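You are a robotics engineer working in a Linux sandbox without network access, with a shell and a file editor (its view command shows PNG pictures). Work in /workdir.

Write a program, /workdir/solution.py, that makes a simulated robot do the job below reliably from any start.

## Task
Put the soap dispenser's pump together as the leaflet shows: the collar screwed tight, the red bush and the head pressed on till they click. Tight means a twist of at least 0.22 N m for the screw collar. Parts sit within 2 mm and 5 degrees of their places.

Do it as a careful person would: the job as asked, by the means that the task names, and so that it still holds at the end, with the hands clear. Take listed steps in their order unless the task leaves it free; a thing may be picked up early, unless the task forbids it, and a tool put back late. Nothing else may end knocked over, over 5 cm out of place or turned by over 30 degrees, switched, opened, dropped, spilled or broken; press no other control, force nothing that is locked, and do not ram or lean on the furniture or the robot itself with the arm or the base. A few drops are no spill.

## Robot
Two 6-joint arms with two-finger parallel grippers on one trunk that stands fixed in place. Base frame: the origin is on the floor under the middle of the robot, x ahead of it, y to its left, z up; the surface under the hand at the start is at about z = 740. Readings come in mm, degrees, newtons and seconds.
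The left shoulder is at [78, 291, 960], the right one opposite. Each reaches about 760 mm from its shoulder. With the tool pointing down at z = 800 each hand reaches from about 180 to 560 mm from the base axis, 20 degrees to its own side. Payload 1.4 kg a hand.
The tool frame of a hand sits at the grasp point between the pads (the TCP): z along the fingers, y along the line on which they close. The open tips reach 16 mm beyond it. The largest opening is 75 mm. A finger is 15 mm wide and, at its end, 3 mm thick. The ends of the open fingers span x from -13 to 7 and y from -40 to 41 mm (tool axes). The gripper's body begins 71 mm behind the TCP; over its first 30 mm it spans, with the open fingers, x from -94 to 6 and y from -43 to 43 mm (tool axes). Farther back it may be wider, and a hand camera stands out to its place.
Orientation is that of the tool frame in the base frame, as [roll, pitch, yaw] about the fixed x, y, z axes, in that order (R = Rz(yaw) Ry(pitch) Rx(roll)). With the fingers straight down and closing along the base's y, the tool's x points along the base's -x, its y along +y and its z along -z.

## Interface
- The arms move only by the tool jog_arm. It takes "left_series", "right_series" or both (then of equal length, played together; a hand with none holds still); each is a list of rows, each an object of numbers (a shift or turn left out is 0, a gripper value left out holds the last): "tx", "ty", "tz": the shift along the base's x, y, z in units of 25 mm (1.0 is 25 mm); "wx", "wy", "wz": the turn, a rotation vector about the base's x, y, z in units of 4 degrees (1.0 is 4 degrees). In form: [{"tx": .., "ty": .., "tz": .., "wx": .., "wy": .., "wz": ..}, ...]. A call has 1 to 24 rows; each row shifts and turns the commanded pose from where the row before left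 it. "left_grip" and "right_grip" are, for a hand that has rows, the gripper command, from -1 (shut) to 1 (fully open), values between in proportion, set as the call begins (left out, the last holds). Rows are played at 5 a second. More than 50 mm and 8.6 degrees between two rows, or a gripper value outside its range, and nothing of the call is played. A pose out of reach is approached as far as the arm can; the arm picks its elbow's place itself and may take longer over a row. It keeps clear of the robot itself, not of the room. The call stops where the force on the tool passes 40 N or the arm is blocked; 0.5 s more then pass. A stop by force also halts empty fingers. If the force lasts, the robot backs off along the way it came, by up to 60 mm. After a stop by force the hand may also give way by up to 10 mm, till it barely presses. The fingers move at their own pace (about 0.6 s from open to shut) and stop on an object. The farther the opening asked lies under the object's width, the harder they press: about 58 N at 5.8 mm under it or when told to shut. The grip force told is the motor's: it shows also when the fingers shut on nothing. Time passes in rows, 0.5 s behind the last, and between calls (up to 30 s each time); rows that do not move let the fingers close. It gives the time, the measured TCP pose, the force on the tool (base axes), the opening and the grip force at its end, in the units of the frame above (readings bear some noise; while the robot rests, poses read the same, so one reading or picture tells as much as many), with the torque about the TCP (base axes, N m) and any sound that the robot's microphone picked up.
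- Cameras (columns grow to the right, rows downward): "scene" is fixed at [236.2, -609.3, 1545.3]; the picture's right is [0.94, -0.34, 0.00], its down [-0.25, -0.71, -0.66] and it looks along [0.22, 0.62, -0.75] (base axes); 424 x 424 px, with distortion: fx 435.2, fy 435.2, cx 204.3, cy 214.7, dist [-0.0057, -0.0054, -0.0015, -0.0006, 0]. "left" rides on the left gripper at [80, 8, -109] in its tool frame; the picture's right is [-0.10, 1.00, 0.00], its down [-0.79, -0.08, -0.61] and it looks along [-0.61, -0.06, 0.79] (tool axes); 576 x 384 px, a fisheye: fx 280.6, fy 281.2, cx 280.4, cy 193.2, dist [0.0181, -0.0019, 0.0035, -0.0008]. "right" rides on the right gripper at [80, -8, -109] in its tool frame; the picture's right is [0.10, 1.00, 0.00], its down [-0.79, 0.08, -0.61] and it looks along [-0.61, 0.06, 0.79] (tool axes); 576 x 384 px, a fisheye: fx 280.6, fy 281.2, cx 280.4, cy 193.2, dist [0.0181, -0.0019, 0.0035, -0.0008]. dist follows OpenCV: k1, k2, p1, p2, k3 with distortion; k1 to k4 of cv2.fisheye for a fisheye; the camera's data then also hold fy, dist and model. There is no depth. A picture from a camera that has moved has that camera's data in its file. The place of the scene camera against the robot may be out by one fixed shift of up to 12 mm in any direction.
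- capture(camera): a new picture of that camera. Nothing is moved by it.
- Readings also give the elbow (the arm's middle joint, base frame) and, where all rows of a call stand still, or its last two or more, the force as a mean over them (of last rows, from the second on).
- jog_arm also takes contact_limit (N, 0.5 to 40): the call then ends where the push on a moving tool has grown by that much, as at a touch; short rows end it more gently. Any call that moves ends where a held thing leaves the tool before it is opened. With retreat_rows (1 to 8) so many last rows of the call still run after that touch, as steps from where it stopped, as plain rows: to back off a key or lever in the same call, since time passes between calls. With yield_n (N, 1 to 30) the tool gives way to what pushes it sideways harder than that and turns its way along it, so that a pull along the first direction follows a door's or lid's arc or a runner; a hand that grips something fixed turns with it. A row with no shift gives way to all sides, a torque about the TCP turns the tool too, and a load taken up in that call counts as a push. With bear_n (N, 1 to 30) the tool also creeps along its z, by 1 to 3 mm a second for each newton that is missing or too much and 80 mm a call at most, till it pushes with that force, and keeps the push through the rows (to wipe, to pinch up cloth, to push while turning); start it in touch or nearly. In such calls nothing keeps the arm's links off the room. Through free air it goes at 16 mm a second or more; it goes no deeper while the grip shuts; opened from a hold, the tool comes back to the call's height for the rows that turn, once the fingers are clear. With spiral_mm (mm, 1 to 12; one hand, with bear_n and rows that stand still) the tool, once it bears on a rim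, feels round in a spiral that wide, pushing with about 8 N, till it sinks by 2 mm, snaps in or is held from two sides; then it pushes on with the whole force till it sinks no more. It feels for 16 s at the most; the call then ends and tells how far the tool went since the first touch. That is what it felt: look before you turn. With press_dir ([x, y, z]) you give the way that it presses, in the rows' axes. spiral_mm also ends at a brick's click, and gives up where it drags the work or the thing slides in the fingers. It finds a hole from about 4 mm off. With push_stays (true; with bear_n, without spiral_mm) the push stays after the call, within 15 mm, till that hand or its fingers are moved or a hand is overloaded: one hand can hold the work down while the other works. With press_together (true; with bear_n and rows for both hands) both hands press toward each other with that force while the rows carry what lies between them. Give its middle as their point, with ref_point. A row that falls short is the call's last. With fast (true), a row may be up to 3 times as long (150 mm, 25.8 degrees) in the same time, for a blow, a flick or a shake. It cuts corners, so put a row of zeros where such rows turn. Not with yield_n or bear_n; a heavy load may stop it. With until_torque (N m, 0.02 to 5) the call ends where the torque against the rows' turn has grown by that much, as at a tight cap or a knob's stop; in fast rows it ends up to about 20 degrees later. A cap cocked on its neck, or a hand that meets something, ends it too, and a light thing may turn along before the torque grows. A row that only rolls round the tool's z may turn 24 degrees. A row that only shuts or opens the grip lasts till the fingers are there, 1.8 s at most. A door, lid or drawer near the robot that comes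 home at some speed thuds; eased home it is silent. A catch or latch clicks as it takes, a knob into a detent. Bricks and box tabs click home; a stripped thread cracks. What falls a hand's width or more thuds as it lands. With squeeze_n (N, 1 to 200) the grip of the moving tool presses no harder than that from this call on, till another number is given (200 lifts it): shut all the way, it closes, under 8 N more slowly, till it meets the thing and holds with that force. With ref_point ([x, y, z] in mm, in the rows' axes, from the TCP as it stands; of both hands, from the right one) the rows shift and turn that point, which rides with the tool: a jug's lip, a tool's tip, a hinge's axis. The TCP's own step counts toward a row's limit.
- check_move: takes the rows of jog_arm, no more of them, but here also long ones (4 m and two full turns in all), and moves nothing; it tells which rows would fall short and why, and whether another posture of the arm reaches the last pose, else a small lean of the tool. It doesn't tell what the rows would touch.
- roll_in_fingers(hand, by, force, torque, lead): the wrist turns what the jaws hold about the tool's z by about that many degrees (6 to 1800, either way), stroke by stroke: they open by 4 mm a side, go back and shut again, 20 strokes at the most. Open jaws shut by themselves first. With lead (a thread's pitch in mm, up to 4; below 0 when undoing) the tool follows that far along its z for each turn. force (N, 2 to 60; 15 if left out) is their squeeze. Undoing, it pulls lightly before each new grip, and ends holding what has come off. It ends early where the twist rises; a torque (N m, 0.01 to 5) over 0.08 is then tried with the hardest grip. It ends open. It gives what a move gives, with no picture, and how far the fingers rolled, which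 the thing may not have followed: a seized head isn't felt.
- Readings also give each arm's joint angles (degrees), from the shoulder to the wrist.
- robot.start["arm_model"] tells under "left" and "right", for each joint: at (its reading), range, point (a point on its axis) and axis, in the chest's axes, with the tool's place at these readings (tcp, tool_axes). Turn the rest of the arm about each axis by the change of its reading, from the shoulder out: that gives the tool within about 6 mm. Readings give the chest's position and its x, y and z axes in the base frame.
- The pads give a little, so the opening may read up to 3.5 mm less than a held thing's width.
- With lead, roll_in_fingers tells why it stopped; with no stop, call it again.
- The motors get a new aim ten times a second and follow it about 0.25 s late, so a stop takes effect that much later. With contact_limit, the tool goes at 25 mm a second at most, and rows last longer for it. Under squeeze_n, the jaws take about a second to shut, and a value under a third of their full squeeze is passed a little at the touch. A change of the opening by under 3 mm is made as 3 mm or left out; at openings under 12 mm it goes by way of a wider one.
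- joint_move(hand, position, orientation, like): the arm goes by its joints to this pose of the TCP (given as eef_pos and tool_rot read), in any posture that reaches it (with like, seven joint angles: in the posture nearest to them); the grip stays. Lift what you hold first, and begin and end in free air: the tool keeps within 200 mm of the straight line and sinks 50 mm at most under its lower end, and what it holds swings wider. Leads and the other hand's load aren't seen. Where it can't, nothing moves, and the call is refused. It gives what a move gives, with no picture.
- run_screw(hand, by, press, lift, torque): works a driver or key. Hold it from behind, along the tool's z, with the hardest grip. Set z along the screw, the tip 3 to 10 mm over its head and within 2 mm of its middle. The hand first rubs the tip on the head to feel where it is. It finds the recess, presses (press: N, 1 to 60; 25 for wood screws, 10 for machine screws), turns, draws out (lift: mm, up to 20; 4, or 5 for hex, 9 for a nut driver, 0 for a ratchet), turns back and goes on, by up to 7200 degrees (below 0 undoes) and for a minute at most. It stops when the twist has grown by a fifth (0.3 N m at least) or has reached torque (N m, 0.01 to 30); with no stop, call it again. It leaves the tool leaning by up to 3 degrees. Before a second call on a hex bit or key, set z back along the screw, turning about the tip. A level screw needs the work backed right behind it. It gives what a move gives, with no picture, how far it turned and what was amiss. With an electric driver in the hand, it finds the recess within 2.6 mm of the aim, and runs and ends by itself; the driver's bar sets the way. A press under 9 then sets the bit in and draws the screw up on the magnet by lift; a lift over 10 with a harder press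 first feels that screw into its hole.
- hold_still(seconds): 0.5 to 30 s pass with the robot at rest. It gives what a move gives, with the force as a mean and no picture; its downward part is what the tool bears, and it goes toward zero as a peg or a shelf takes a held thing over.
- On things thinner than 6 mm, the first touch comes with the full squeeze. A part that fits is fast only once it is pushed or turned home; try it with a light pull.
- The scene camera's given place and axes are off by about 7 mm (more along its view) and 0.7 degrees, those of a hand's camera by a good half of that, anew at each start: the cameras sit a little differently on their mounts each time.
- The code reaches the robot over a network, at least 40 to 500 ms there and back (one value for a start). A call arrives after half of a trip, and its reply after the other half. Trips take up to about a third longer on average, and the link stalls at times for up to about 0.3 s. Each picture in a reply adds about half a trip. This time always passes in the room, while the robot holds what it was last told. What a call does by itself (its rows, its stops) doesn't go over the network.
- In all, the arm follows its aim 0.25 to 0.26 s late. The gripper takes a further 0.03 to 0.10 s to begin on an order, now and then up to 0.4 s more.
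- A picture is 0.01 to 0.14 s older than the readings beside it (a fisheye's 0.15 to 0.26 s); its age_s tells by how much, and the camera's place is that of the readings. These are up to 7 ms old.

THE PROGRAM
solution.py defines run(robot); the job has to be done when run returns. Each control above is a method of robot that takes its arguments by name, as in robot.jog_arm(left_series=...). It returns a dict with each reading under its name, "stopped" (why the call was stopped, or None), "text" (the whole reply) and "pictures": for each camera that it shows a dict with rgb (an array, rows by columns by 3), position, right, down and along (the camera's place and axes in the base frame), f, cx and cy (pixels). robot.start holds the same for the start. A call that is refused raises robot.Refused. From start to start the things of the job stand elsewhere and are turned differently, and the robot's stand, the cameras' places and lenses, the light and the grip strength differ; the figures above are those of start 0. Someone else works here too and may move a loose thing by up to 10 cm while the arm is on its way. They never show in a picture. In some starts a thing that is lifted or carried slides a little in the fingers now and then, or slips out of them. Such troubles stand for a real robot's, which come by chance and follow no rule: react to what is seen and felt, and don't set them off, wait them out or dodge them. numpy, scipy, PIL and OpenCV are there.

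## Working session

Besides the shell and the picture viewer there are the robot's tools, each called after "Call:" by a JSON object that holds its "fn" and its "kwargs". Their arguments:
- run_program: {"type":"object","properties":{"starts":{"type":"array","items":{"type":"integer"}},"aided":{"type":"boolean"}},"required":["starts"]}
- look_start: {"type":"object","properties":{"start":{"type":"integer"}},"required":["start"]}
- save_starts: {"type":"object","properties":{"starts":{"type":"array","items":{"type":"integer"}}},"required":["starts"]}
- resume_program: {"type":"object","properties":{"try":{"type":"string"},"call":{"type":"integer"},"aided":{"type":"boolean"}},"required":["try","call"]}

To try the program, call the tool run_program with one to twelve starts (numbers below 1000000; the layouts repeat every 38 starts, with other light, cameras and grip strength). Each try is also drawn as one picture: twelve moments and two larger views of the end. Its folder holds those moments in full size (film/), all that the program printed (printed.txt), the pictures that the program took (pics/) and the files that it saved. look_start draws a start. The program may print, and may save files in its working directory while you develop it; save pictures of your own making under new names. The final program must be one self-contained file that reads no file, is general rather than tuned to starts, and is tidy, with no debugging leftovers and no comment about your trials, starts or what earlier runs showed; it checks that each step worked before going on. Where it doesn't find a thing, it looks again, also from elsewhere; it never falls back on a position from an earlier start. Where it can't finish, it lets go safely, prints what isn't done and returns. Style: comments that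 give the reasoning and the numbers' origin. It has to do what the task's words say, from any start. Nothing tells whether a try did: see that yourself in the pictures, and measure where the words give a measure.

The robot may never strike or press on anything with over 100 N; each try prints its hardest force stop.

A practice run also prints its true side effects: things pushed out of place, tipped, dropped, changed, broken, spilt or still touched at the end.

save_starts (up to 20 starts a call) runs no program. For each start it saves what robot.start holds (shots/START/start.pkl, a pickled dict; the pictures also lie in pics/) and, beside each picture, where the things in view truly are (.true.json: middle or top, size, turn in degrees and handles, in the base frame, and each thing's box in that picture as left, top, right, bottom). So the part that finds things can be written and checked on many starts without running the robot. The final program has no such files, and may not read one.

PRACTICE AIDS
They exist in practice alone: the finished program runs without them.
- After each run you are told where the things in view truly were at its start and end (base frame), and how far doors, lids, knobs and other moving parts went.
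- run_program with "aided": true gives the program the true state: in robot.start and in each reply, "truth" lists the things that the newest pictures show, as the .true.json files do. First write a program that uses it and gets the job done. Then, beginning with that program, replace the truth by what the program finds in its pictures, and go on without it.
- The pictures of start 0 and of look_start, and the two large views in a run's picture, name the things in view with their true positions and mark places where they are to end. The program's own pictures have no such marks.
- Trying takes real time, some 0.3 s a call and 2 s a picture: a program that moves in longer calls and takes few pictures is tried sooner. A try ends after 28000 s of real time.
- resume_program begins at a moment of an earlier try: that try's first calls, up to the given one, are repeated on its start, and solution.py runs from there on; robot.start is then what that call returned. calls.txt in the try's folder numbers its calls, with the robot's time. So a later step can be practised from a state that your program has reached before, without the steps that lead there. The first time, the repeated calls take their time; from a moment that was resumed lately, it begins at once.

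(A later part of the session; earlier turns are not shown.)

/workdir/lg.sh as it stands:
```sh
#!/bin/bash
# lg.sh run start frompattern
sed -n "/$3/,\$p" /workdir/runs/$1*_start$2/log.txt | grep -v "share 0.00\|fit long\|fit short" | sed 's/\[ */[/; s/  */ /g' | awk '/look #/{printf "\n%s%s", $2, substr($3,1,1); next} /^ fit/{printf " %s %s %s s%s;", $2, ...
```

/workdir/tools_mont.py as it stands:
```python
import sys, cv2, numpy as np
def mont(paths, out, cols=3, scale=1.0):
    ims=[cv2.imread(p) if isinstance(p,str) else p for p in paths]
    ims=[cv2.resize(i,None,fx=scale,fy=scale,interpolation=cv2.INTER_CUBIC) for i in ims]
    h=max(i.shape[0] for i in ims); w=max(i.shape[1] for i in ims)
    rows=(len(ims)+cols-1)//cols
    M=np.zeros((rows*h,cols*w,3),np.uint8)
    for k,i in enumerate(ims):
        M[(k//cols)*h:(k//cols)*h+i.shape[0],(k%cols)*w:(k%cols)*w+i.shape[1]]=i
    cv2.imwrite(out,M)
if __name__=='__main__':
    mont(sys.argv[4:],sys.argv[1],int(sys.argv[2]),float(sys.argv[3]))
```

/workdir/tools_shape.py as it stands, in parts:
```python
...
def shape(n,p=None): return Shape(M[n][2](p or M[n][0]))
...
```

```bash
cd /workdir && for s in 4 2 8 5; do echo "== $s"; grep -E "TROUBLE|SEATED|peer|^time|lost|SHORT|snap|thud|left the tool|   collar  |collar \[" runs/042_start$s/log.txt | cut -c1-170 | sed 's/  */ /g' | uniq -c | head -50; done
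```

```text
== 4
      1  try collar [ 558.96 -129. 740. ] 0.58 0.0 -> 0.0 0.92 0.58
      1  try collar [ 558.71 -130.96 750.3 ] 0.47 30.0 -> 22.0 0.86 0.55
      1  try collar [ 539.42 -130.96 769.09] 0.41 120.0 -> 118.0 0.74 0.46
      1  try collar [ 557. -129. 762.5] 0.48 180.0 -> 179.0 0.67 0.48
      1  collar belief [ 558.8 -128.75 751.39] tilt 0.0 sd [2. 2. 0.49] truth [559.0, -126.0, 751.0] 0 [740.0, 763.0]
      1 SEATED ring True
      1 SEATED barrel True
      1 TROUBLE tube the tube is not where it was
      1  peer tube 0.58662534 10.044794 1.8775778
      1 SEATED tube True
      1  peer ball -0.02750342 12.353598 13.108911
      1 SEATED ball True
      1  peer spring 0.0745663 10.999452 9.33412
      1 SEATED spring True
      1 SEATED piston True
      5 TROUBLE bush a pose was out of reach
      1  ! 588 jog_arm None | heard: snap
      1 SEATED bush True
      1  try collar [ 558.8 -128.75 740. ] 0.48 0.0 -> 0.0 0.90 0.59
      1  try collar [ 558.8 -128.75 762.5 ] 0.34 180.0 -> 180.0 0.61 0.41
      1  collar belief [ 559.95 -127.98 751.5 ] tilt 0.0 sd [0.99 1.01 0.46] truth [559.0, -126.0, 751.0] 0 [740.0, 763.0]
      1  seated collar [True, True] [ 0.28 0.09 136.22] tilt 0.4
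      1 SEATED collar True
      1  collar belief [340.43 -11.12 889.02] tilt 0.4 sd [0.76 0.69 0.43] truth [340.0, -10.0, 886.0] 0 [875.0, 898.0]
      1  collar [ -0.01 -0.15 130.82]
      1  ! 799 jog_arm None | heard: snap
      1 SEATED head True
      1 time 1649.7316665649414 calls 807 cpu 195.788354818
== 2
      1  try collar [571.08 0. 740. ] 0.59 0.0 -> 0.0 0.93 0.60
      1  try collar [569.12 0. 762.5 ] 0.50 180.0 -> 179.0 0.74 0.51
      1  collar belief [570.92 0.69 751.4 ] tilt 0.0 sd [2. 2. 0.49] truth [573.0, 6.0, 751.0] 0 [740.0, 763.0]
      1 SEATED ring True
      1 SEATED barrel True
      1  peer tube 0.56047326 11.40488 2.4939885
      1 SEATED tube True
      1  peer ball -0.008679307 17.761206 18.089725
      1 SEATED ball True
      1  peer spring 0.09743367 10.146813 8.167514
      1 SEATED spring True
      1 SEATED piston True
      1  ! 370 jog_arm None | heard: snap
      1 SEATED bush True
      1  try collar [572.88 4.6 740. ] 0.54 0.0 -> 1.0 0.92 0.55
      1  try collar [570.92 4.6 762.5 ] 0.40 180.0 -> 180.0 0.69 0.41
      1  collar belief [572.52 3.73 751.37] tilt 0.0 sd [0.84 0.96 0.44] truth [573.0, 6.0, 751.0] 0 [740.0, 763.0]
      1  try collar [ 371.97 -208.79 740. ] 0.48 0.0 -> 1.0 0.90 0.58
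      1  try collar [ 371.97 -208.79 762.5 ] 0.34 180.0 -> 179.0 0.72 0.40
      1  collar belief [ 371.79 -208.69 751.61] tilt 0.0 sd [0.82 0.67 0.45] truth [373.0, -206.0, 751.0] 0 [740.0, 763.0]
      1  seated collar [True, True] [ 0.14 -0.11 136.16] tilt 0.2
      1 SEATED collar True
      1  collar belief [337.65 0.29 888.95] tilt 0.2 sd [0.75 0.75 0.45] truth [337.0, 3.0, 886.0] 0 [875.0, 898.0]
      1  collar [ 0.17 -0.06 129.05]
      1  ! 606 jog_arm None | heard: snap
      1 SEATED head True
      1 time 1235.8816301822662 calls 614 cpu 160.584244623
== 8
      1  try collar [357.04 27. 740. ] 0.59 0.0 -> 0.0 0.95 0.60
      1  try collar [359.85 22.13 750.3 ] 0.47 30.0 -> 13.0 0.88 0.55
      1  try collar [354.23 33.83 769.78] 0.43 150.0 -> 134.0 0.79 0.45
      1  try collar [357.04 27. 762.5 ] 0.45 180.0 -> 179.0 0.71 0.43
      1  collar belief [357.25 27.41 751.41] tilt 0.0 sd [2. 2. 0.49] truth [368.0, 25.0, 751.0] 0 [740.0, 763.0]
      1 SEATED ring True
      1 SEATED barrel True
      1  peer tube 0.54522115 10.064828 2.2565243
      1 SEATED tube True
      1  peer ball -0.01877101 9.477276 9.878139
      1 SEATED ball True
      1  peer spring -0.016223276 7.4497952 7.728483
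      1 SEATED spring True
      1 SEATED piston True
      1  ! 372 jog_arm None | heard: snap
      1 SEATED bush True
      1  try collar [361.17 31.32 740. ] 0.39 0.0 -> 0.0 0.95 0.56
      1  try collar [359.21 29.37 762.5 ] 0.30 180.0 -> 180.0 0.81 0.40
      1  collar belief [358.63 28.53 751.54] tilt 0.0 sd [0.71 0.86 0.44] truth [368.0, 25.0, 751.0] 0 [740.0, 763.0]
      8 TROUBLE collar a pose was out of reach
      1 time 605.7922258377075 calls 435 cpu 146.689533157
== 5
      1  try collar [519.04 -10.96 740. ] 0.57 0.0 -> 1.0 0.93 0.58
      1  try collar [503.33 -1.32 769.09] 0.40 120.0 -> 108.0 0.72 0.42
      1  try collar [519.04 -10.96 762.5 ] 0.49 180.0 -> 179.0 0.73 0.49
      1  collar belief [518.97 -10.81 751.41] tilt 0.0 sd [2. 2. 0.49] truth [524.0, -13.0, 751.0] 0 [740.0, 763.0]
      1 SEATED ring True
      3 TROUBLE barrel the barrel is not in the fingers as it should be
      1 SEATED barrel True
      5 TROUBLE tube the tube does not go into the barrel
      1  peer tube 0.5739055 10.801286 2.1948948
      1 SEATED tube True
      1  peer ball -0.112192206 54.276222 68.24673
      1 SEATED ball True
      8 TROUBLE spring the bottle is not where it was
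      1 time 1315.575210571289 calls 693 cpu 193.798753297
```

View /workdir/runs/042_start4/film.png

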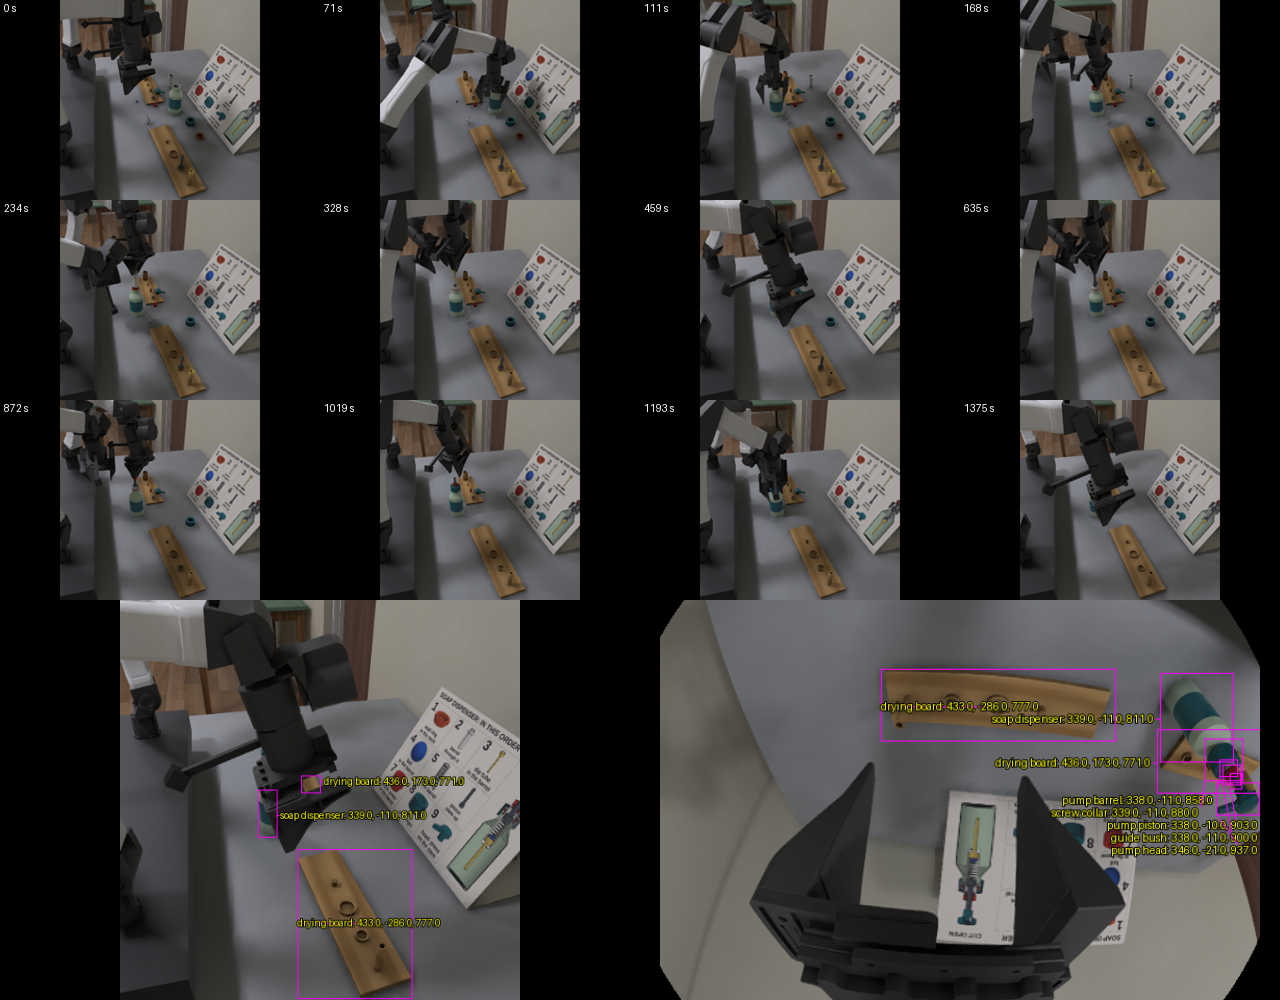

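```bash
cd /workdir && ./lg.sh 042 8 "CHECKPOINT collar" 330 | head -40; ./lg.sh 042 4 "CHECKPOINT bush" 330 | grep -E "TROUBLE|!|grasp" | head -24
```

```text
CHECKPOINT collar call 377 real 537 cpu 126
#138l bottle 157 0.85 s0.9;
#139l bottle 271 0.98 s0.5;
 try collar [361.17 31.32 740. ] 0.39 0.0 -> 0.0 0.95 0.56
 try collar [359.21 29.37 762.5 ] 0.30 180.0 -> 180.0 0.81 0.40
 locate collar 2 0.95
#139l collar 298 0.96 s1.1;
 collar belief [358.63 28.53 751.54] tilt 0.0 sd [0.71 0.86 0.44] truth [368.0, 25.0, 751.0] 0 [740.0, 763.0]
grasp collar right cost 2.6 opening 55 pitch 15
#140r collar 266 0.91 s3.6; bottle 185 0.93 s1.1;
#141r collar 289 0.90 s2.2; bottle 174 1.01 s0.3;
#142r collar 310 0.92 s2.7;
 at grip True [-0.18 -0.37 -0.35 -0.69 0.11 -0.92]
 shut 40.3 19.2
#143r collar 308 0.90 s1.6;
 in hand collar lean 15 tips 7.0 opening 40.3 [3.9 0.12 23.26]
 ! 398 jog_arm None | left hand out of reach, approached as far as the arm can: row 10 (row 10: the arm would meet the other arm; short by 17.0 mm and 5.0 degrees)
TROUBLE collar a pose was out of reach
 ! 400 jog_arm None | right hand out of reach, approached as far as the arm can: row 1 (row 1: the arm would meet the other arm; short by 3.0 mm and 0.0 degrees)
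#144r collar 308 0.90 s0.7;
 in hand collar lean 15 tips 7.0 opening 40.3 [4. 0.16 23.26]
 ! 402 jog_arm None | left hand out of reach, approached as far as the arm can: row 1 (row 1: the arm would meet the other arm; short by 14.0 mm and 7.0 degrees)
TROUBLE collar a pose was out of reach
 ! 405 jog_arm None | right hand out of reach, approached as far as the arm can: row 1 (row 1: the arm would meet the other arm; short by 8.0 mm and 0.0 degrees)
#145r collar 307 0.89 s0.5;
 in hand collar lean 15 tips 7.0 opening 40.3 [4.06 0.17 23.23]
 ! 407 jog_arm None | left hand out of reach, approached as far as the arm can: row 1 (row 1: the arm would meet the other arm; short by 19.0 mm and 7.0 degrees)
TROUBLE collar a pose was out of reach
#146r collar 307 0.93 s1.2;
 in hand collar lean 15 tips 7.0 opening 40.3 [4.1 0.18 23.21]
 ! 412 jog_arm None | left hand out of reach, approached as far as the arm can: row 1 (row 1: the arm would meet the other arm; short by 19.0 mm and 6.0 degrees)
TROUBLE collar a pose was out of reach
#147r collar 308 0.87 s0.7;
 in hand collar lean 15 tips 7.0 opening 40.3 [4.13 0.19 23.19]
 ! 417 jog_arm None | left hand out of reach, approached as far as the arm can: row 1 (row 1: the arm would meet the other arm; short by 35.0 mm and 5.0 degrees)
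TROUBLE collar a pose was out of reach
 ! 420 jog_arm None | right hand out of reach, approached as far as the arm can: row 1 (row 1: the arm would meet the other arm; short by 9.0 mm and 1.0 degrees)
#148r collar 309 0.88 s0.5;
 in hand collar lean 15 tips 6.9 opening 40.3 [4.14 0.19 23.17]
grasp bush left cost 3.9 opening 35 pitch 15
 ! 425 jog_arm None | left hand out of reach, approached as far as the arm can: row 1 (row 1: the arm would meet the other arm; short by 4.0 mm and 1.0 degrees)
TROUBLE bush a pose was out of reach
 ! 467 jog_arm None | left hand out of reach, approached as far as the arm can: row 1 (row 1: the arm would meet the other arm; short by 4.0 mm and 1.0 degrees)
TROUBLE bush a pose was out of reach
 ! 496 jog_arm None | left hand out of reach, approached as far as the arm can: row 1 (row 1: the arm would meet the other arm; short by 5.0 mm and 0.0 degrees)
TROUBLE bush a pose was out of reach
 ! 518 jog_arm None | left hand out of reach, approached as far as the arm can: row 1 (row 1: the arm would meet the other arm; short by 8.0 mm and 1.0 degrees)
TROUBLE bush a pose was out of reach
 ! 546 jog_arm None | left hand out of reach, approached as far as the arm can: row 1 (row 1: the arm would meet the other arm; short by 5.0 mm and 1.0 degrees)
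TROUBLE bush a pose was out of reach
 ! 588 jog_arm None | heard: snap
grasp collar right cost 3.6 opening 55 pitch 25
 ! 721 jog_arm stopped in row 6 (right hand): the torque grew by the amount asked; the commanded pose is now the measured one | stopped in row 6 (right hand): the torque grew by the amount asked; the commanded pose is now the measured one
 ! 747 jog_arm stopped in row 2 (right hand): the torque grew by the amount asked; the commanded pose is now the measured one | stopped in row 2 (right hand): the torque grew by the amount asked; the commanded pose is now the measured one
grasp head left cost 2.5 opening 46 pitch 15
 ! 799 jog_arm None | heard: snap
```

```bash
cd /workdir && ./lg.sh 042 5 "CHECKPOINT barrel" 170 | grep -v "try \|belief" | head -120
```

```text
CHECKPOINT barrel call 103 real 220 cpu 74
#39l
#40l bottle 138 0.92 s1.1;
 locate barrel 2 0.89
#40l barrel 378 0.96 s0.6;
grasp barrel left cost 2.0 opening 45.5 pitch 15
#41l barrel 282 0.96 s0.7;
#42l barrel 313 0.96 s1.1;
#43l barrel 337 0.94 s1.7;
 at grip True [0.28 -0.08 0.43 0.04 0.21 -0.83]
 shut 30.0 9.7
#44l barrel 317 0.92 s0.6;
 in hand barrel lean 15 tips 65.3 opening 30.0 [21.13 -0.38 79.06]
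#45r bottle 202 0.83 s0.9;
#46l barrel 352 0.64 s5.0; barrel* 396 0.37 s4.8;
TROUBLE barrel the barrel is not in the fingers as it should be
#47l barrel 351 0.64 s4.7; barrel* 390 0.56 s4.5;
#48l barrel 316 0.90 s3.6;
 down [481.38 189.95 740.9 ] tilt 0 [2.1 0.5 3.7]
#49l
#50l bottle 113 0.87 s0.8;
 locate barrel 2 0.91
#50l barrel 233 0.95 s0.5;
grasp barrel left cost 2.4 opening 45.5 pitch 15
#51l barrel 278 0.95 s1.1;
#52l barrel 312 0.93 s1.2;
#53l barrel 340 0.93 s0.8;
 at grip True [-0.33 -0.02 -0.16 -0.03 0.16 -1.73]
 shut 30.0 12.4
#54l barrel 324 0.94 s1.3;
 in hand barrel lean 15 tips 64.8 opening 30.0 [22.17 -0.71 78.32]
#55r bottle 201 0.87 s0.5;
#56l barrel 356 0.58 s4.9; barrel* 391 0.57 s4.3;
TROUBLE barrel the barrel is not in the fingers as it should be
#57l barrel 351 0.66 s4.3; barrel* 397 0.48 s4.9;
#58l barrel 321 0.94 s0.9;
 down [478.85 179.64 739.2 ] tilt 0 [-0.7 -1. 3.4]
#59l
#60l bottle 127 0.82 s0.6;
 locate barrel 2 0.93
#60l barrel 220 0.97 s1.0;
grasp barrel left cost 2.3 opening 45.5 pitch 15
#61l barrel 276 0.95 s2.0;
#62l barrel 311 0.94 s1.9;
#63l barrel 338 0.96 s0.5;
 at grip True [0.12 -0.67 0.03 0.09 -0.1 0.24]
 shut 30.0 12.5
#64l barrel 316 0.93 s0.8;
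 in hand barrel lean 15 tips 64.9 opening 30.0 [20.07 -0.77 78.94]
#65r bottle 206 0.86 s0.5;
#66l barrel 341 0.60 s4.1; barrel* 387 0.53 s4.5;
TROUBLE barrel the barrel is not in the fingers as it should be
#67l barrel 320 0.81 s0.5;
 in hand barrel lean 15 tips 64.8 opening 30.0 [20.11 -0.85 78.89]
#68r bottle 208 0.78 s0.6;
#69l barrel 315 0.70 s0.4; barrel* 389 0.51 s4.6;
 in hand barrel lean 15 tips 64.9 opening 30.0 [20.13 -0.85 78.93]
#70r barrel 155 0.92 s1.3; ring 95 0.95 s1.4;
#71l barrel 318 0.80 s0.4; ring 119 0.89 s0.6;
#72r barrel 153 0.91 s0.9; ring 91 0.91 s0.6;
#73l barrel 315 0.81 s0.7; ring 117 0.86 s1.6;
 lined up True [0.08 -0.22 3.25] tilt 0.3
 dipped [-0.63 0.64 -4.46] [-3.5 2.6 -0.8]
 lower [-0.35 0.79 -3.25] [ 2.9 -3.2 1.5]
 lower [-0.09 1.49 -2.34] [ 1.5 -1.4 0.7]
 lower [-0.21 0.48 0.44] [ 0.7 -0.7 0.8]
 lower [0.14 0.07 0.9 ] [-0.7 -0.3 1. ]
 lower [0.06 0.31 1.11] [ 0.1 -0.1 1. ]
 in [0.06 0.31 1.11] [ 0.1 -0.1 1. ]
#74r barrel 65 0.49 s1.1; barrel* 51 0.43 s3.5;
#75r bottle 206 0.77 s0.7; barrel 119 0.80 s1.0;
#76l bottle 353 0.78 s1.2; barrel 195 0.87 s2.6;
 seated barrel [True, True] [ 0.36 -0.45 77.9 ] tilt 0.4
SEATED barrel True
CHECKPOINT tube call 215 real 376 cpu 113
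#77r
 locate tube 1 0.86
#77r tube 133 0.93 s1.3;
grasp tube right cost 2.1 opening 30 pitch 15
#78r tube 100 0.99 s2.1;
#79r tube 94 0.95 s1.0;
#80r tube 125 0.75 s4.9; tube* 127 0.69 s4.8;
 at grip True [0.58 0.06 -0.54 -0.28 0.22 -0.77]
 shut 15.2 12.2
#81r tube 161 0.95 s1.4;
 in hand tube lean 16 tips 61.8 opening 15.2 [20.93 -0.24 75.45]
#82l bottle 98 0.87 s1.9;
#83r tube 161 0.91 s1.5;
 in hand tube lean 16 tips 62.0 opening 15.2 [20.76 -0.11 75.71]
#84l tube 117 0.93 s1.2; barrel 133 0.97 s4.7; barrel* 134 0.94 s3.1;
#85r tube 161 0.92 s1.2; barrel 189 0.94 s3.5;
#86l tube 116 0.94 s2.1; barrel 133 0.95 s1.7;
#87r tube 162 0.93 s1.3; barrel 191 0.95 s1.5;
 lined up True [0.61 0.56 4.91] tilt 0.6
 dipped [-0.61 -0.87 -6.93] [-2.3 -2.7 -1.1]
 lower [-0.55 -0.68 -2.21] [1.7 1.3 0.1]
 lower [-0.73 -1.06 -1.91] [ 0.2 -1.5 -1.3]
 lower [0.15 -0.11 -0.02] [0.6 0.4 1.2]
 lower [0.38 0.07 0.22] [-0.4 0.4 1. ]
 in hand tube lean 16 tips 61.7 opening 15.2 [21.39 -0.16 75.23]
#88l tube 30 0.60 s0.7; tube* 29 0.52 s1.3; barrel 126 0.89 s1.6;
#89r tube 114 0.90 s2.2; barrel 207 0.92 s1.8;
#90l tube 25 0.32 s0.7; tube* 26 0.27 s1.1; barrel 126 0.87 s1.3;
#91r tube 108 0.91 s1.4; barrel 204 0.91 s1.6;
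 lined up True [1.23 1. 3.65] tilt 0.2
 dipped [0.49 0.11 0.08] [-0.1 0.1 1.7]
 dipped [0.69 -0.1 0.25] [-0.7 -0.5 1. ]
 dipped [0.9 0.37 0.37] [-0.1 1.5 2.4]
 dipped [0.76 0.18 0.34] [0.1 0.3 1.7]
#92l tube 26 0.42 s0.7; tube* 25 0.26 s1.7; barrel 124 0.89 s2.9;
#93r tube 102 0.90 s1.3; barrel 188 0.91 s1.6;
#94l tube 22 0.50 s2.2; tube* 24 0.43 s0.8; barrel 91 0.83 s3.3;
#95r tube 102 0.90 s1.5; barrel 189 0.87 s1.0;
 lined up True [0.76 0.76 3.18] tilt 0.6
 dipped [0.15 -0.22 0.03] [-3.4 -2.4 1.7]
 dipped [0.08 -0.03 0.02] [-0.5 -0.7 1.5]
 dipped [0.51 -0.38 0.2 ] [1.1 1.5 2.3]
 dipped [0.45 -0.69 0.05] [0.4 0.6 2.9]
#96l tube 24 0.50 s0.8; tube* 29 0.24 s0.7; barrel 95 0.67 s1.7; barrel* 117 0.87 s0.9;
```

```bash
cd /workdir && cat ovm.py; python3 - <<'EOF'
import cv2,numpy as np
ids=[44,46,47,69,80,81,88,89,90,91,94,95]
ims=[cv2.imread('runs/042_start5/ov/%03d.jpg'%i) for i in ids]
S=330
def pad(im):
    z=S/max(im.shape[:2]); im=cv2.resize(im,None,fx=z,fy=z); o=np.zeros((S,S,3),np.uint8); o[:im.shape[0],:im.shape[1]]=im; return o
ims=[pad(i) for i in ims]
cv2.imwrite('tmp/m.png',np.vstack([np.hstack(ims[i:i+4]) for i in range(0,12,4)]))
EOF
```

```text
import sys,glob
from tools_mont import mont
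d=sorted(glob.glob('/workdir/runs/%s*/ov'%sys.argv[1]))[-1]; a,b=int(sys.argv[2]),int(sys.argv[3])
fs=[f for f in sorted(glob.glob(d+'/*.jpg')) if a<=int(f[-7:-4])<=b]
mont(fs,'/workdir/tmp/m.png',int(sys.argv[4]) if len(sys.argv)>4 else 4,float(sys.argv[5]) if len(sys.argv)>5 else .8)
```

View /workdir/tmp/m.png

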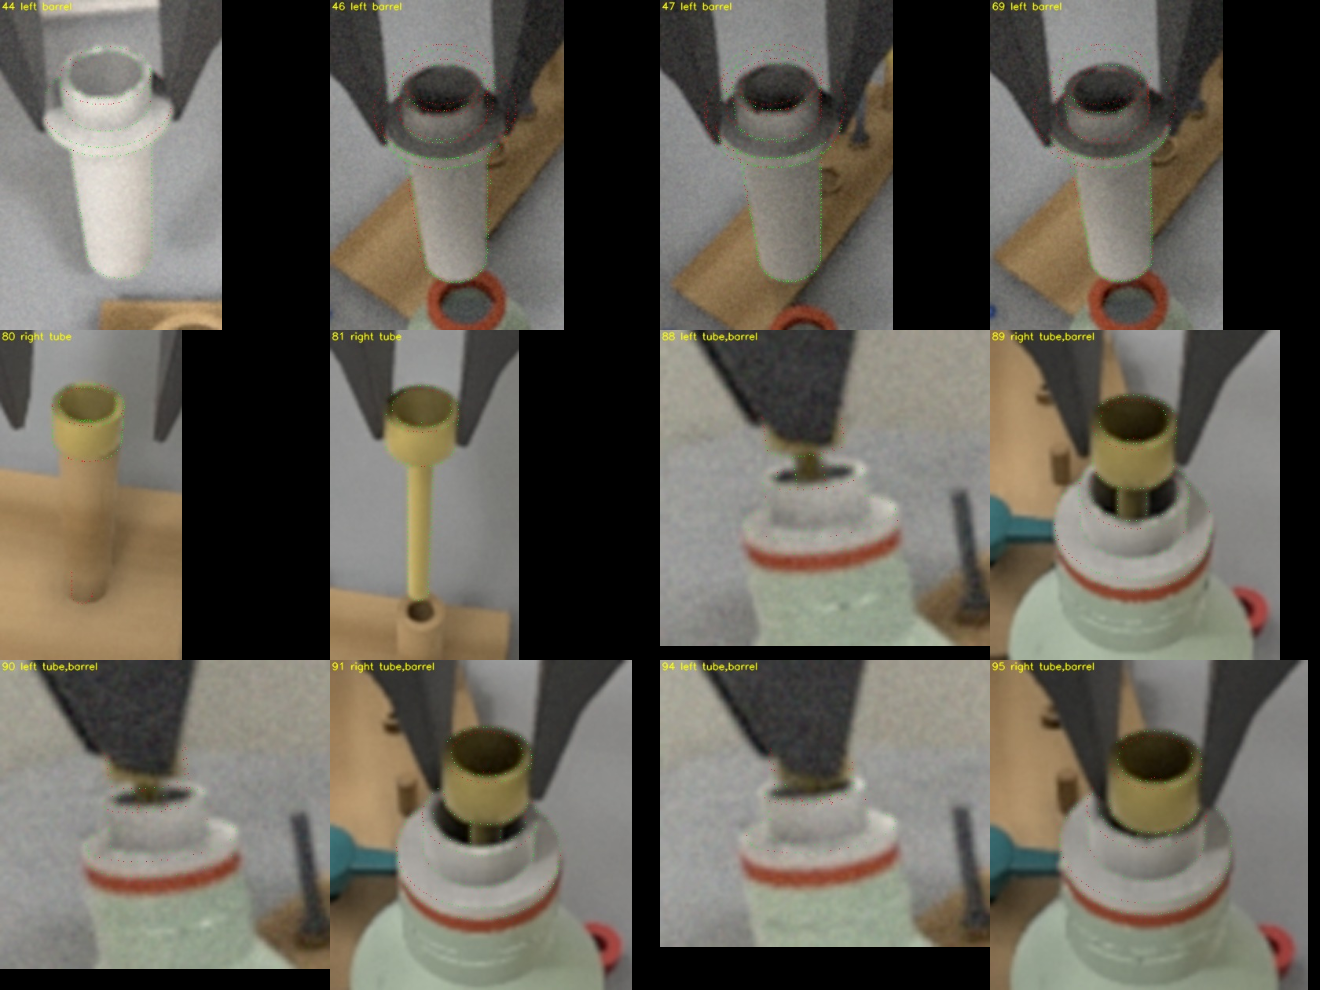

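```bash
cd /workdir && for s in 4 2 8 5; do echo "== $s"; awk '/^grasp/{n=$2; p=$NF; f=1} /at grip/{g=$0; sub(/.*\[/,"",g); split(g,a," ")} /in hand/{if(f){printf "%s p%s dz%s tips %s; ", n,p,a[3],$7; f=0}}' runs/042_start$s/log.txt; echo; done; cat src/d_view.py
```

```text
== 4
bottle p35 dz0.13 tips 126.8; ring p15 dz-0.14 tips 2.8; barrel p15 dz0.58 tips 64.7; tube p15 dz-0.04 tips 63.0; ball p15 dz0.62 tips 2.1; spring p15 dz0.39 tips 21.0; piston p15 dz-0.11 tips 52.2; bush p15 dz-0.42 tips 7.1; collar p25 dz0.31 tips 9.9; head p15 dz-0.09 tips 14.1; 
== 2
bottle p5 dz0.01 tips 127.3; ring p15 dz-0. tips 5.1; barrel p25 dz-0.2 tips 63.1; tube p15 dz0.31 tips 65.1; ball p15 dz0.12 tips 2.1; spring p15 dz-0.53 tips 21.4; piston p15 dz0.02 tips 50.9; bush p15 dz-0.15 tips 7.3; collar p15 dz0.12 tips 7.9; head p25 dz-0.04 tips 12.6; 
== 8
bottle p35 dz0.14 tips 126.4; ring p15 dz-0.11 tips 3.3; barrel p25 dz-0.01 tips 64.8; tube p15 dz0.55 tips 63.9; ball p15 dz0.36 tips 2.3; spring p15 dz-0.21 tips 21.1; piston p15 dz0.59 tips 52.1; bush p25 dz-0.17 tips 7.1; collar p15 dz-0.35 tips 7.0; 
== 5
bottle p25 dz-0.02 tips 125.0; ring p15 dz0.17 tips 6.0; barrel p15 dz0.43 tips 65.3; barrel p15 dz-0.16 tips 64.8; barrel p15 dz0.03 tips 64.9; tube p15 dz-0.54 tips 61.8; ball p15 dz-0.42 tips 1.9; spring p15 dz0.66 tips 22.8; 


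# ======================================================================================
# Pictures, and fitting a known shape to one.
# ======================================================================================

# Colours as the hand cameras see them beside the grey table: hue, its play, and the least
# saturation; for the pale and dark ones, the range of brightness (the table has 100).
HUES = {'crimson': (1, 4, 0.55), 'orange': (10.5, 4, 0.55), 'wood': (33, 5, 0.35),
        'yellow': (45.5, 4.5, 0.35), 'teal': (184, 14, 0.22), 'blue': (223, 12, 0.4)}
GREYS = {'green': (30, 300), 'white': (50, 300), 'grey': (25, 70), 'black': (1, 48)}


def ramp(x, zero, one):
    return np.clip((x - zero) / (one - zero), 0, 1)


def disc(size):
    return cv2.getStructuringElement(cv2.MORPH_ELLIPSE, (size, size))


class View:
    """A hand camera's picture, scaled so that the grey table reads 100 in every channel."""

    def __init__(self, picture, table_grey):
        self.rgb = (picture['rgb'] * (100 / np.asarray(table_grey))).astype(np.float32)
        self.focal = np.array([picture['f'], picture['fy']])
        self.centre = np.array([picture['cx'], picture['cy']])
        self.bend = np.r_[np.asarray(picture['dist'])[::-1], 1]
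        self.soft = cv2.GaussianBlur(self.rgb, (0, 0), 0.8)
        self.light = self.rgb.mean(2)
        self.chroma = self.rgb @ np.exp(2j * np.pi * np.arange(3) / 3) / (self.light + 8)
        self.maps = {}

    def pixel(self, points):
        off = norm(points[..., :2]) + 1e-9
        theta = np.arctan2(off, points[..., 2])
        scale = theta * np.polyval(self.bend, theta ** 2) / off
        return self.centre + self.focal * points[..., :2] * scale[..., None]

    def ray(self, pixels):
        m = (np.asarray(pixels, float) - self.centre) / self.focal
        theta = bent = norm(m) + 1e-9
        for _ in range(5):
            theta = bent / np.polyval(self.bend, theta ** 2)
        return np.concatenate([m * (np.sin(theta) / bent)[..., None], np.cos(theta)[..., None]], -1)

    def shows(self, pixels, border=4):
        """Inside the frame and the lens's circle."""
        size = np.array(self.rgb.shape[1::-1])
        return (((pixels > border) & (pixels < size - 1 - border)).all(-1)
                & (norm(pixels - self.centre) < 285 - border))

    def wires(self):
        """The spring mirrors its surroundings and has no colour of its own.  This gives a view
        that is bright wherever the picture is full of lines under five pixels wide."""
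        if 'wires' not in self.maps:
            light = np.log(self.soft.mean(2) + 25)
            thin = cv2.morphologyEx(light, cv2.MORPH_CLOSE, disc(5)) - cv2.morphologyEx(light, cv2.MORPH_OPEN, disc(5))
            busy = cv2.GaussianBlur(cv2.morphologyEx(ramp(thin, 0.02, 0.07), cv2.MORPH_CLOSE, disc(7)), (0, 0), 1.0)
            view = self.maps['wires'] = copy.copy(self)
            view.rgb = view.soft = np.dstack([40 * busy] * 3)
            view.maps = {'steel': busy, 'wires': view}
        return self.maps['wires']

    def likeness(self, colour):
        """For each pixel, 0 to 1: how well it matches a colour, in light or in shade."""
        if colour not in self.maps:
            strength = np.abs(self.chroma)
            if colour in HUES:
                hue, play, least = HUES[colour]
                turned = self.chroma * np.exp(-1j * np.radians(hue))
                like = (ramp(turned.real, 0.55 * least, least)
                        * ramp(np.abs(np.angle(turned, deg=True)), 1.7 * play, play))
            else:
                # Warm and cool light shift greys along the hue of 38 degrees; green lies across that.
                green = (self.chroma * np.exp(-1j * np.radians(128))).real
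                dark, bright = GREYS[colour]
                like = (ramp(self.light, 0.7 * dark, dark) * ramp(self.light, 1.3 * bright, bright)
                        * ramp(strength, 0.35, 0.22)
                        * (ramp(green, 0.03, 0.07) if colour == 'green' else ramp(green, 0.1, 0.06)))
            self.maps[colour] = like.astype(np.float32)
        return self.maps[colour]


def sample(image, pixels, how=cv2.INTER_LINEAR):
    return cv2.remap(image, pixels.astype(np.float32), None, how, borderMode=cv2.BORDER_REPLICATE)


def square(steps):
    return np.stack(np.meshgrid(steps, steps, indexing='ij'), -1).reshape(-1, 2)


def on_rim(rows):
    return norm(rows[:, OUTWARD]) > 0


class Outline:
    """The points of a body's outline that a view shows, about `spacing` pixels apart.
    T is the body's pose and `others` lists (solids, pose), all in the camera's frame.
    `trusted` picks the rows of the outline to use."""

    def __init__(self, view, solids, T, others=(), spacing=2.0, trusted=None):
        eye = inverse(T)[:3, 3]
        parts = [solid.outline(eye) for solid in solids]
        rows = np.vstack(parts)
        colours = np.repeat([solid.colour for solid in solids], [len(part) for part in parts])
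        P = carry(T, rows[:, PLACE])
        length = rows[:, LENGTH] * norm(np.cross(rows[:, ALONG] @ T[:3, :3].T, unit(P)))
        covered = np.cumsum(length / norm(P) * view.focal[0] * (1 if trusted is None else trusted(rows)))
        self.spacing = max(spacing, covered[-1] * spacing / 1200)       # long outlines are thinned
        keep = np.diff((covered / self.spacing).astype(int), prepend=0) > 0
        keep[keep] = ~hidden(P[keep], np.zeros(3), [(solids, T)])
        self.whole = keep.sum()
        keep[keep] = view.shows(view.pixel(P[keep])) & ~hidden(P[keep], np.zeros(3), others)
        self.view, self.rows, self.colours = view, rows[keep], colours[keep]
        self.on_rim = on_rim(self.rows)
        self.count = keep.sum()

    def project(self, T):
        """Pixels, their normals (out of the body), and how a nudge of T moves them that way."""
        view, local, R = self.view, self.rows[:, PLACE], T[:3, :3]
        P = carry(T, local)
        pixels = view.pixel(P)
        J = np.stack([view.pixel(P + 1e-3 * axis) - pixels for axis in R.T], -1) * 1e3
        along = unit(np.einsum('nij,nj->ni', J, self.rows[:, ALONG]))
        normals = along[:, ::-1] * [1, -1]
        outward = np.einsum('nij,nj->ni', J, self.rows[:, OUTWARD])
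        normals *= np.where(np.sum(normals * outward, 1) < 0, -1, 1)[:, None]
        by_shift = np.einsum('ni,nij->nj', normals, J)
        return pixels, normals, np.c_[by_shift, np.radians(np.cross(local, by_shift))]

    def likeness(self, pixels):
        """How well the pixels (one row per point) match the colour of each point's solid."""
        out = np.zeros(pixels.shape[:2], np.float32)
        for colour in set(self.colours):
            mine = self.colours == colour
            out[mine] = sample(self.view.likeness(colour), pixels[mine])
        return out

    def edges(self, pixels, normals, reach):
        """Edges in the picture across each point: their offsets, and how much each looks like ours."""
        t = np.arange(-reach - 2, reach + 2.1, 0.5)
        line = pixels[:, None] + normals[:, None] * t[:, None]
        aside = (normals[:, ::-1] * [-1, 1])[:, None]
        rgb = sum(sample(self.view.rgb, line + k * aside, cv2.INTER_CUBIC) for k in (-1, 0, 1)) / 3
        step = norm(rgb[:, 2:] - rgb[:, :-2])
        before, here, after = step[:, 2:-4], step[:, 3:-3], step[:, 4:-2]
        offsets = t[4:-4] + 0.25 * np.clip((before - after) / np.minimum(before - 2 * here + after, -1e-6), -1, 1)
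        like = self.likeness(line)
        colour = np.where(self.on_rim[:, None], like[:, :-8], np.minimum(like[:, :-8], like[:, 8:]))
        # Grain gives steps of up to 4 per pixel; a step of 8 counts half.
        worth = ((here >= before) & (here > after)) * here ** 2 / (here ** 2 + 8 ** 2)
        return offsets, worth * (0.1 + 0.9 * colour)

    def match(self, pixels, normals, shifts, reach=1.2, each=False):
        """For each shift in the picture, how well the outline then lies on edges of its colour,
        give or take `reach` pixels."""
        at, n = pixels[:, None] + shifts, normals[:, None]
        aside = n[..., ::-1] * [-1, 1]
        soft = self.view.soft
        across, along = (norm(sample(soft, at + reach * d) - sample(soft, at - reach * d)) for d in (n, aside))
        colour = 0.1 + 0.9 * self.likeness(at - max(reach, 2) * n)
        score = np.maximum(across - along, 0) / (across + 12) * colour
        return score if each else score.mean(0)

    def search(self, T, reach):
        """The best shift within `reach` pixels."""
        stride = 1 if reach < 14 else 2
        shifts = square(np.arange(-(reach // stride), reach // stride + 1) * stride)
        score = self.match(*self.project(T)[:2], shifts) * (1 - 0.15 * (norm(shifts) / reach) ** 2)
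        return shifts[score.argmax()]


def misfit(solid, points, eye):
    """How far errors of the model, blur and shading may lead a fit astray, as a covariance in the
    body's own axes.  A round body is symmetric about the plane through its axis and the eye, so
    they mostly act within that plane."""
    if not isinstance(solid, Round):
        return spread(0.15, 0.15, 0.15, 0.1, 0.1, 0.1)
    middle = points[:, 2].mean() * EZ
    sight = eye - middle
    side, none = unit(np.cross(EZ, sight)), np.zeros(3)
    modes = np.array([np.r_[0.35 * EZ, none], np.r_[0.012 * sight, none], np.r_[none, 1.0 * side],
                      np.r_[0.1 * side, none], np.r_[none, 0.3 * unit(sight)]]) @ adjoint(pose(middle)).T
    return modes.T @ modes


def discounted(info, pull, slack):
    """A measurement's information and pull, if it bears a further error of covariance `slack`."""
    discount = np.linalg.inv(np.eye(6) + info @ slack)
    return discount @ info, discount @ pull


class Fit:
    """A body's pose in a view, from a guess with covariance `doubt` (in the body's own axes).

    It holds the pose T; what the picture alone says of the nudge from the guess (`info`, `pull`,
    as Belief.learn takes them); the `count` of outline points in sight; the `share` of them that
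    lie on an edge; and the `surprise`, in standard deviations, of the pose found."""

    # Blur and shading move all edges of a body alike, which no number of points averages out:
    # by about this many pixels sideways, downward and out of the body.
    COMMON = np.array([0.15, 0.15, 0.5])
    # The spring's outline is lost in any clutter behind it, and the pale bottle's on the table.
    # So fewer of their points are found, and these less exactly.
    USUAL, COARSE = {'steel': 0.5, 'green': 0.85}, {'steel': 2.5, 'green': 2.0}

    def __init__(self, view, solids, guess, doubt, others=(), trusted=None):
        self.T, self.share, self.count, self.surprise = guess, 0.0, 0, np.inf
        coarse = self.COARSE.get(solids[0].colour, 1)
        if solids[0].colour == 'steel':
            view, trusted = view.wires(), on_rim
        outline = Outline(view, solids, guess, others, 4.0, trusted)
        if outline.count < 4:
            return
        slack = misfit(solids[0], outline.rows[:, PLACE], inverse(guess)[:3, 3]) * coarse ** 2
        doubt = doubt + slack + spread(0.05, 0.05, 0.05, 0.05, 0.05, 0.05)
        prior = np.linalg.inv(doubt)
        _, normals, J = outline.project(guess)
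        play = np.sqrt(np.sum(J @ doubt * J, 1).max())
        if play > 1.2:
            shift = outline.search(guess, int(min(3 * play + 1, 40)))
            left = np.linalg.inv(J.T @ J + prior)
            self.T = nudge(guess, left @ J.T @ (normals @ shift))
            bend = J - normals @ np.linalg.lstsq(normals, J, rcond=None)[0]
            play = np.sqrt(np.sum(bend @ doubt * bend, 1).mean())
        start = np.clip(1.5 * play, 1.2, 5)
        # Each point is drawn to the edges near it; `blur` says how near, and shrinks.
        for k, blur in enumerate([*np.geomspace(start, 0.7, 3 + int(2 * start)), 0.7, 0.7]):
            if k % 3 == 0:
                outline = Outline(view, solids, self.T, others, 2.0, trusted)
                if outline.count < 8:
                    return
            pixels, normals, J = outline.project(self.T)
            offsets, worth = outline.edges(pixels, normals, int(2 * blur + 2))
            worth = worth * np.exp(-0.5 * (offsets / blur) ** 2)
            total = worth.sum(1)
            self.found = total / (total + 0.15)
            misses = np.sum(worth * offsets, 1) / (total + 1e-9) + J @ gap(guess, self.T)
            A = np.c_[J, normals, outline.on_rim]
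            weighed = A.T * self.found / (0.5 * coarse) ** 2
            H, g = weighed @ A, weighed @ misses
            drop = H[:6, 6:] @ np.linalg.inv(H[6:, 6:] + np.diag((self.COMMON * coarse) ** -2))
            self.info, self.pull = H[:6, :6] - drop @ H[6:, :6], g[:6] - drop @ g[6:]
            step = np.linalg.solve(self.info + prior, self.pull)
            self.T = nudge(guess, step)
        self.info, self.pull = discounted(self.info, self.pull, slack)
        self.outline, self.count = outline, outline.count
        self.share = np.average(self.found > 0.5, weights=0.2 + outline.on_rim) / self.USUAL.get(solids[0].colour, 1)
        self.surprise = np.sqrt(step @ prior @ step)

    def closeness(self):
        pixels, normals, _ = self.outline.project(self.T)
        rim = self.outline.on_rim
        return np.average(self.outline.match(pixels, normals, np.zeros((1, 2)), each=True)[:, 0], weights=0.01 + rim)
```

```bash
cd /workdir && ./lg.sh 042 5 "CHECKPOINT tube" 170 | grep -v "try \|belief" | awk '/TROUBLE tube/{n++} n>=5' | head -75
```

```text
TROUBLE tube the tube does not go into the barrel
#176r tube 166 0.93 s2.9;
 in hand tube lean 17 tips 63.1 opening 15.2 [21.61 0.05 76.63]
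#177l bottle 88 0.78 s2.3;
#178r tube 164 0.90 s2.8;
 in hand tube lean 17 tips 63.1 opening 15.2 [21.65 0.05 76.65]
#179l tube 116 0.92 s1.9; barrel 134 0.97 s1.7;
#180r tube 163 0.93 s3.0; barrel 188 0.93 s2.8;
#181l tube 115 0.93 s1.0; barrel 108 0.89 s1.7;
#182r tube 164 0.94 s2.8; barrel 190 0.94 s2.0;
 lined up True [0.45 0.31 4.03] tilt 0.2
 dipped [-0.96 -1.51 -6.06] [-3.5 -4.8 -2.4]
 lower [0.36 -0.5 -0.96] [2. 2.6 0.3]
 lower [0.63 -0.55 -0.41] [2.7 2. 0.5]
 lower [0.18 -1.01 -1.67] [0. 0.2 0.8]
 lower [1.18 -0.13 0.4 ] [ 0.2 -0.2 0.8]
 in hand tube lean 17 tips 63.1 opening 15.2 [21.8 0.02 76.62]
#183l tube 34 0.76 s1.9; barrel 127 0.92 s1.8;
#184r tube 113 0.89 s3.3; barrel 163 0.88 s1.5;
#185l tube 26 0.58 s1.6; tube* 26 0.69 s0.8; barrel 103 0.82 s1.3;
#186r tube 105 0.88 s2.5; barrel 200 0.91 s1.6;
 lined up True [0.65 0.48 2.72] tilt 0.5
 dipped [-0.07 -0.47 -1.23] [-1.7 -2.4 0.3]
 dipped [0.38 -0.32 -1.23] [-0.1 -1. 1.6]
 dipped [1.34 0.11 -1.01] [1.2 1.9 0.7]
 dipped [1.78 0.03 -0.93] [-2.1 -1.9 -0.2]
#187l tube 29 0.66 s1.6; tube* 30 0.69 s0.8; barrel 103 0.78 s2.6;
#188r tube 113 0.88 s1.9; barrel 203 0.93 s3.0;
#189l tube 30 0.63 s1.4; tube* 31 0.68 s0.9; barrel 101 0.79 s2.6;
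#190r tube 113 0.92 s1.8; barrel 206 0.94 s2.0;
 lined up True [1.28 1.35 4.15] tilt 0.6
 dipped [0.63 0.47 -1.38] [-0.9 -1.8 0.6]
 dipped [0.76 0.7 -1.36] [-1.4 -1.4 1.1]
 dipped [0.75 0.7 -1.32] [ 0.9 -1. 0.7]
 dipped [0.67 0.74 -1.24] [-0.4 -0.3 0.8]
#191l tube 29 0.66 s1.2; tube* 29 0.64 s0.6; barrel 123 0.83 s2.6;
#192r tube 114 0.90 s1.7; barrel 202 0.91 s2.3;
#193l tube 26 0.50 s0.7; tube* 28 0.46 s0.6; barrel 99 0.85 s3.2;
#194r tube 114 0.91 s1.8; barrel 204 0.91 s1.2;
 lined up True [0.89 0.69 3.6 ] tilt 0.3
 dipped [-0.02 -0.59 -1.8 ] [-2.8 -2.2 -0.2]
 in [-0.02 -0.59 0.2 ] [-2.8 -2.2 -0.2]
#195l tube 10 0.30 s0.2;
#196l bottle 88 0.77 s2.1;
#197r bottle 358 0.74 s2.4; bottle* 356 0.76 s1.3;
 seated tube [False, False] [ 0.59 0.54 95.8 ] tilt 0.2
#198r barrel 209 0.97 s2.9; bottle 126 0.85 s2.3;
 peer tube 0.5739055 10.801286 2.1948948
SEATED tube True
CHECKPOINT ball call 598 real 1148 cpu 160
#199r bottle 177 0.76 s3.1;
#200r bottle 120 0.64 s1.2; bottle* 120 0.66 s0.9;
 locate ball 2 0.88
#200r ball 36 1.00 s0.7;
grasp ball left cost 2.9 opening 26 pitch 15
#201l ball 31 1.00 s2.1; bottle 190 0.57 s1.5; bottle* 188 0.23 s1.0;
#202l ball 33 0.94 s0.4; bottle 157 0.24 s2.2; bottle* 163 0.07 s0.6;
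#203l ball 37 0.97 s0.5;
 at grip True [0.4 0.16 -0.42 -0. 0.68 -0.4 ]
 shut 10.7 17.9
#204l ball 28 0.96 s0.7;
 in hand ball lean 16 tips 1.9 opening 10.7 [3.62 -0.09 18.07]
#205r bottle 141 0.89 s1.4;
#206l ball 29 0.90 s0.5;
 in hand ball lean 16 tips 2.0 opening 10.7 [3.54 -0.07 18.16]
#207r barrel 122 0.79 s2.3;
#208l ball 28 1.00 s0.5; barrel 176 0.83 s2.4;
#209r barrel 108 0.79 s1.6;
#210l ball 29 0.93 s0.9; barrel 115 0.72 s3.5; barrel* 161 0.81 s3.6;
 lined up True [0.46 -0.61 3.26] tilt 0.3
 dipped [0.21 -0.07 0.42] [ 0. -0.3 1.8]
 dipped [0.9 -0.84 -1.41] [ 0.6 -0.2 0.3]
 in [0.9 -0.84 -0.91] [ 0.6 -0.2 0.3]
#211r
#212r bottle 138 0.82 s1.7;
```

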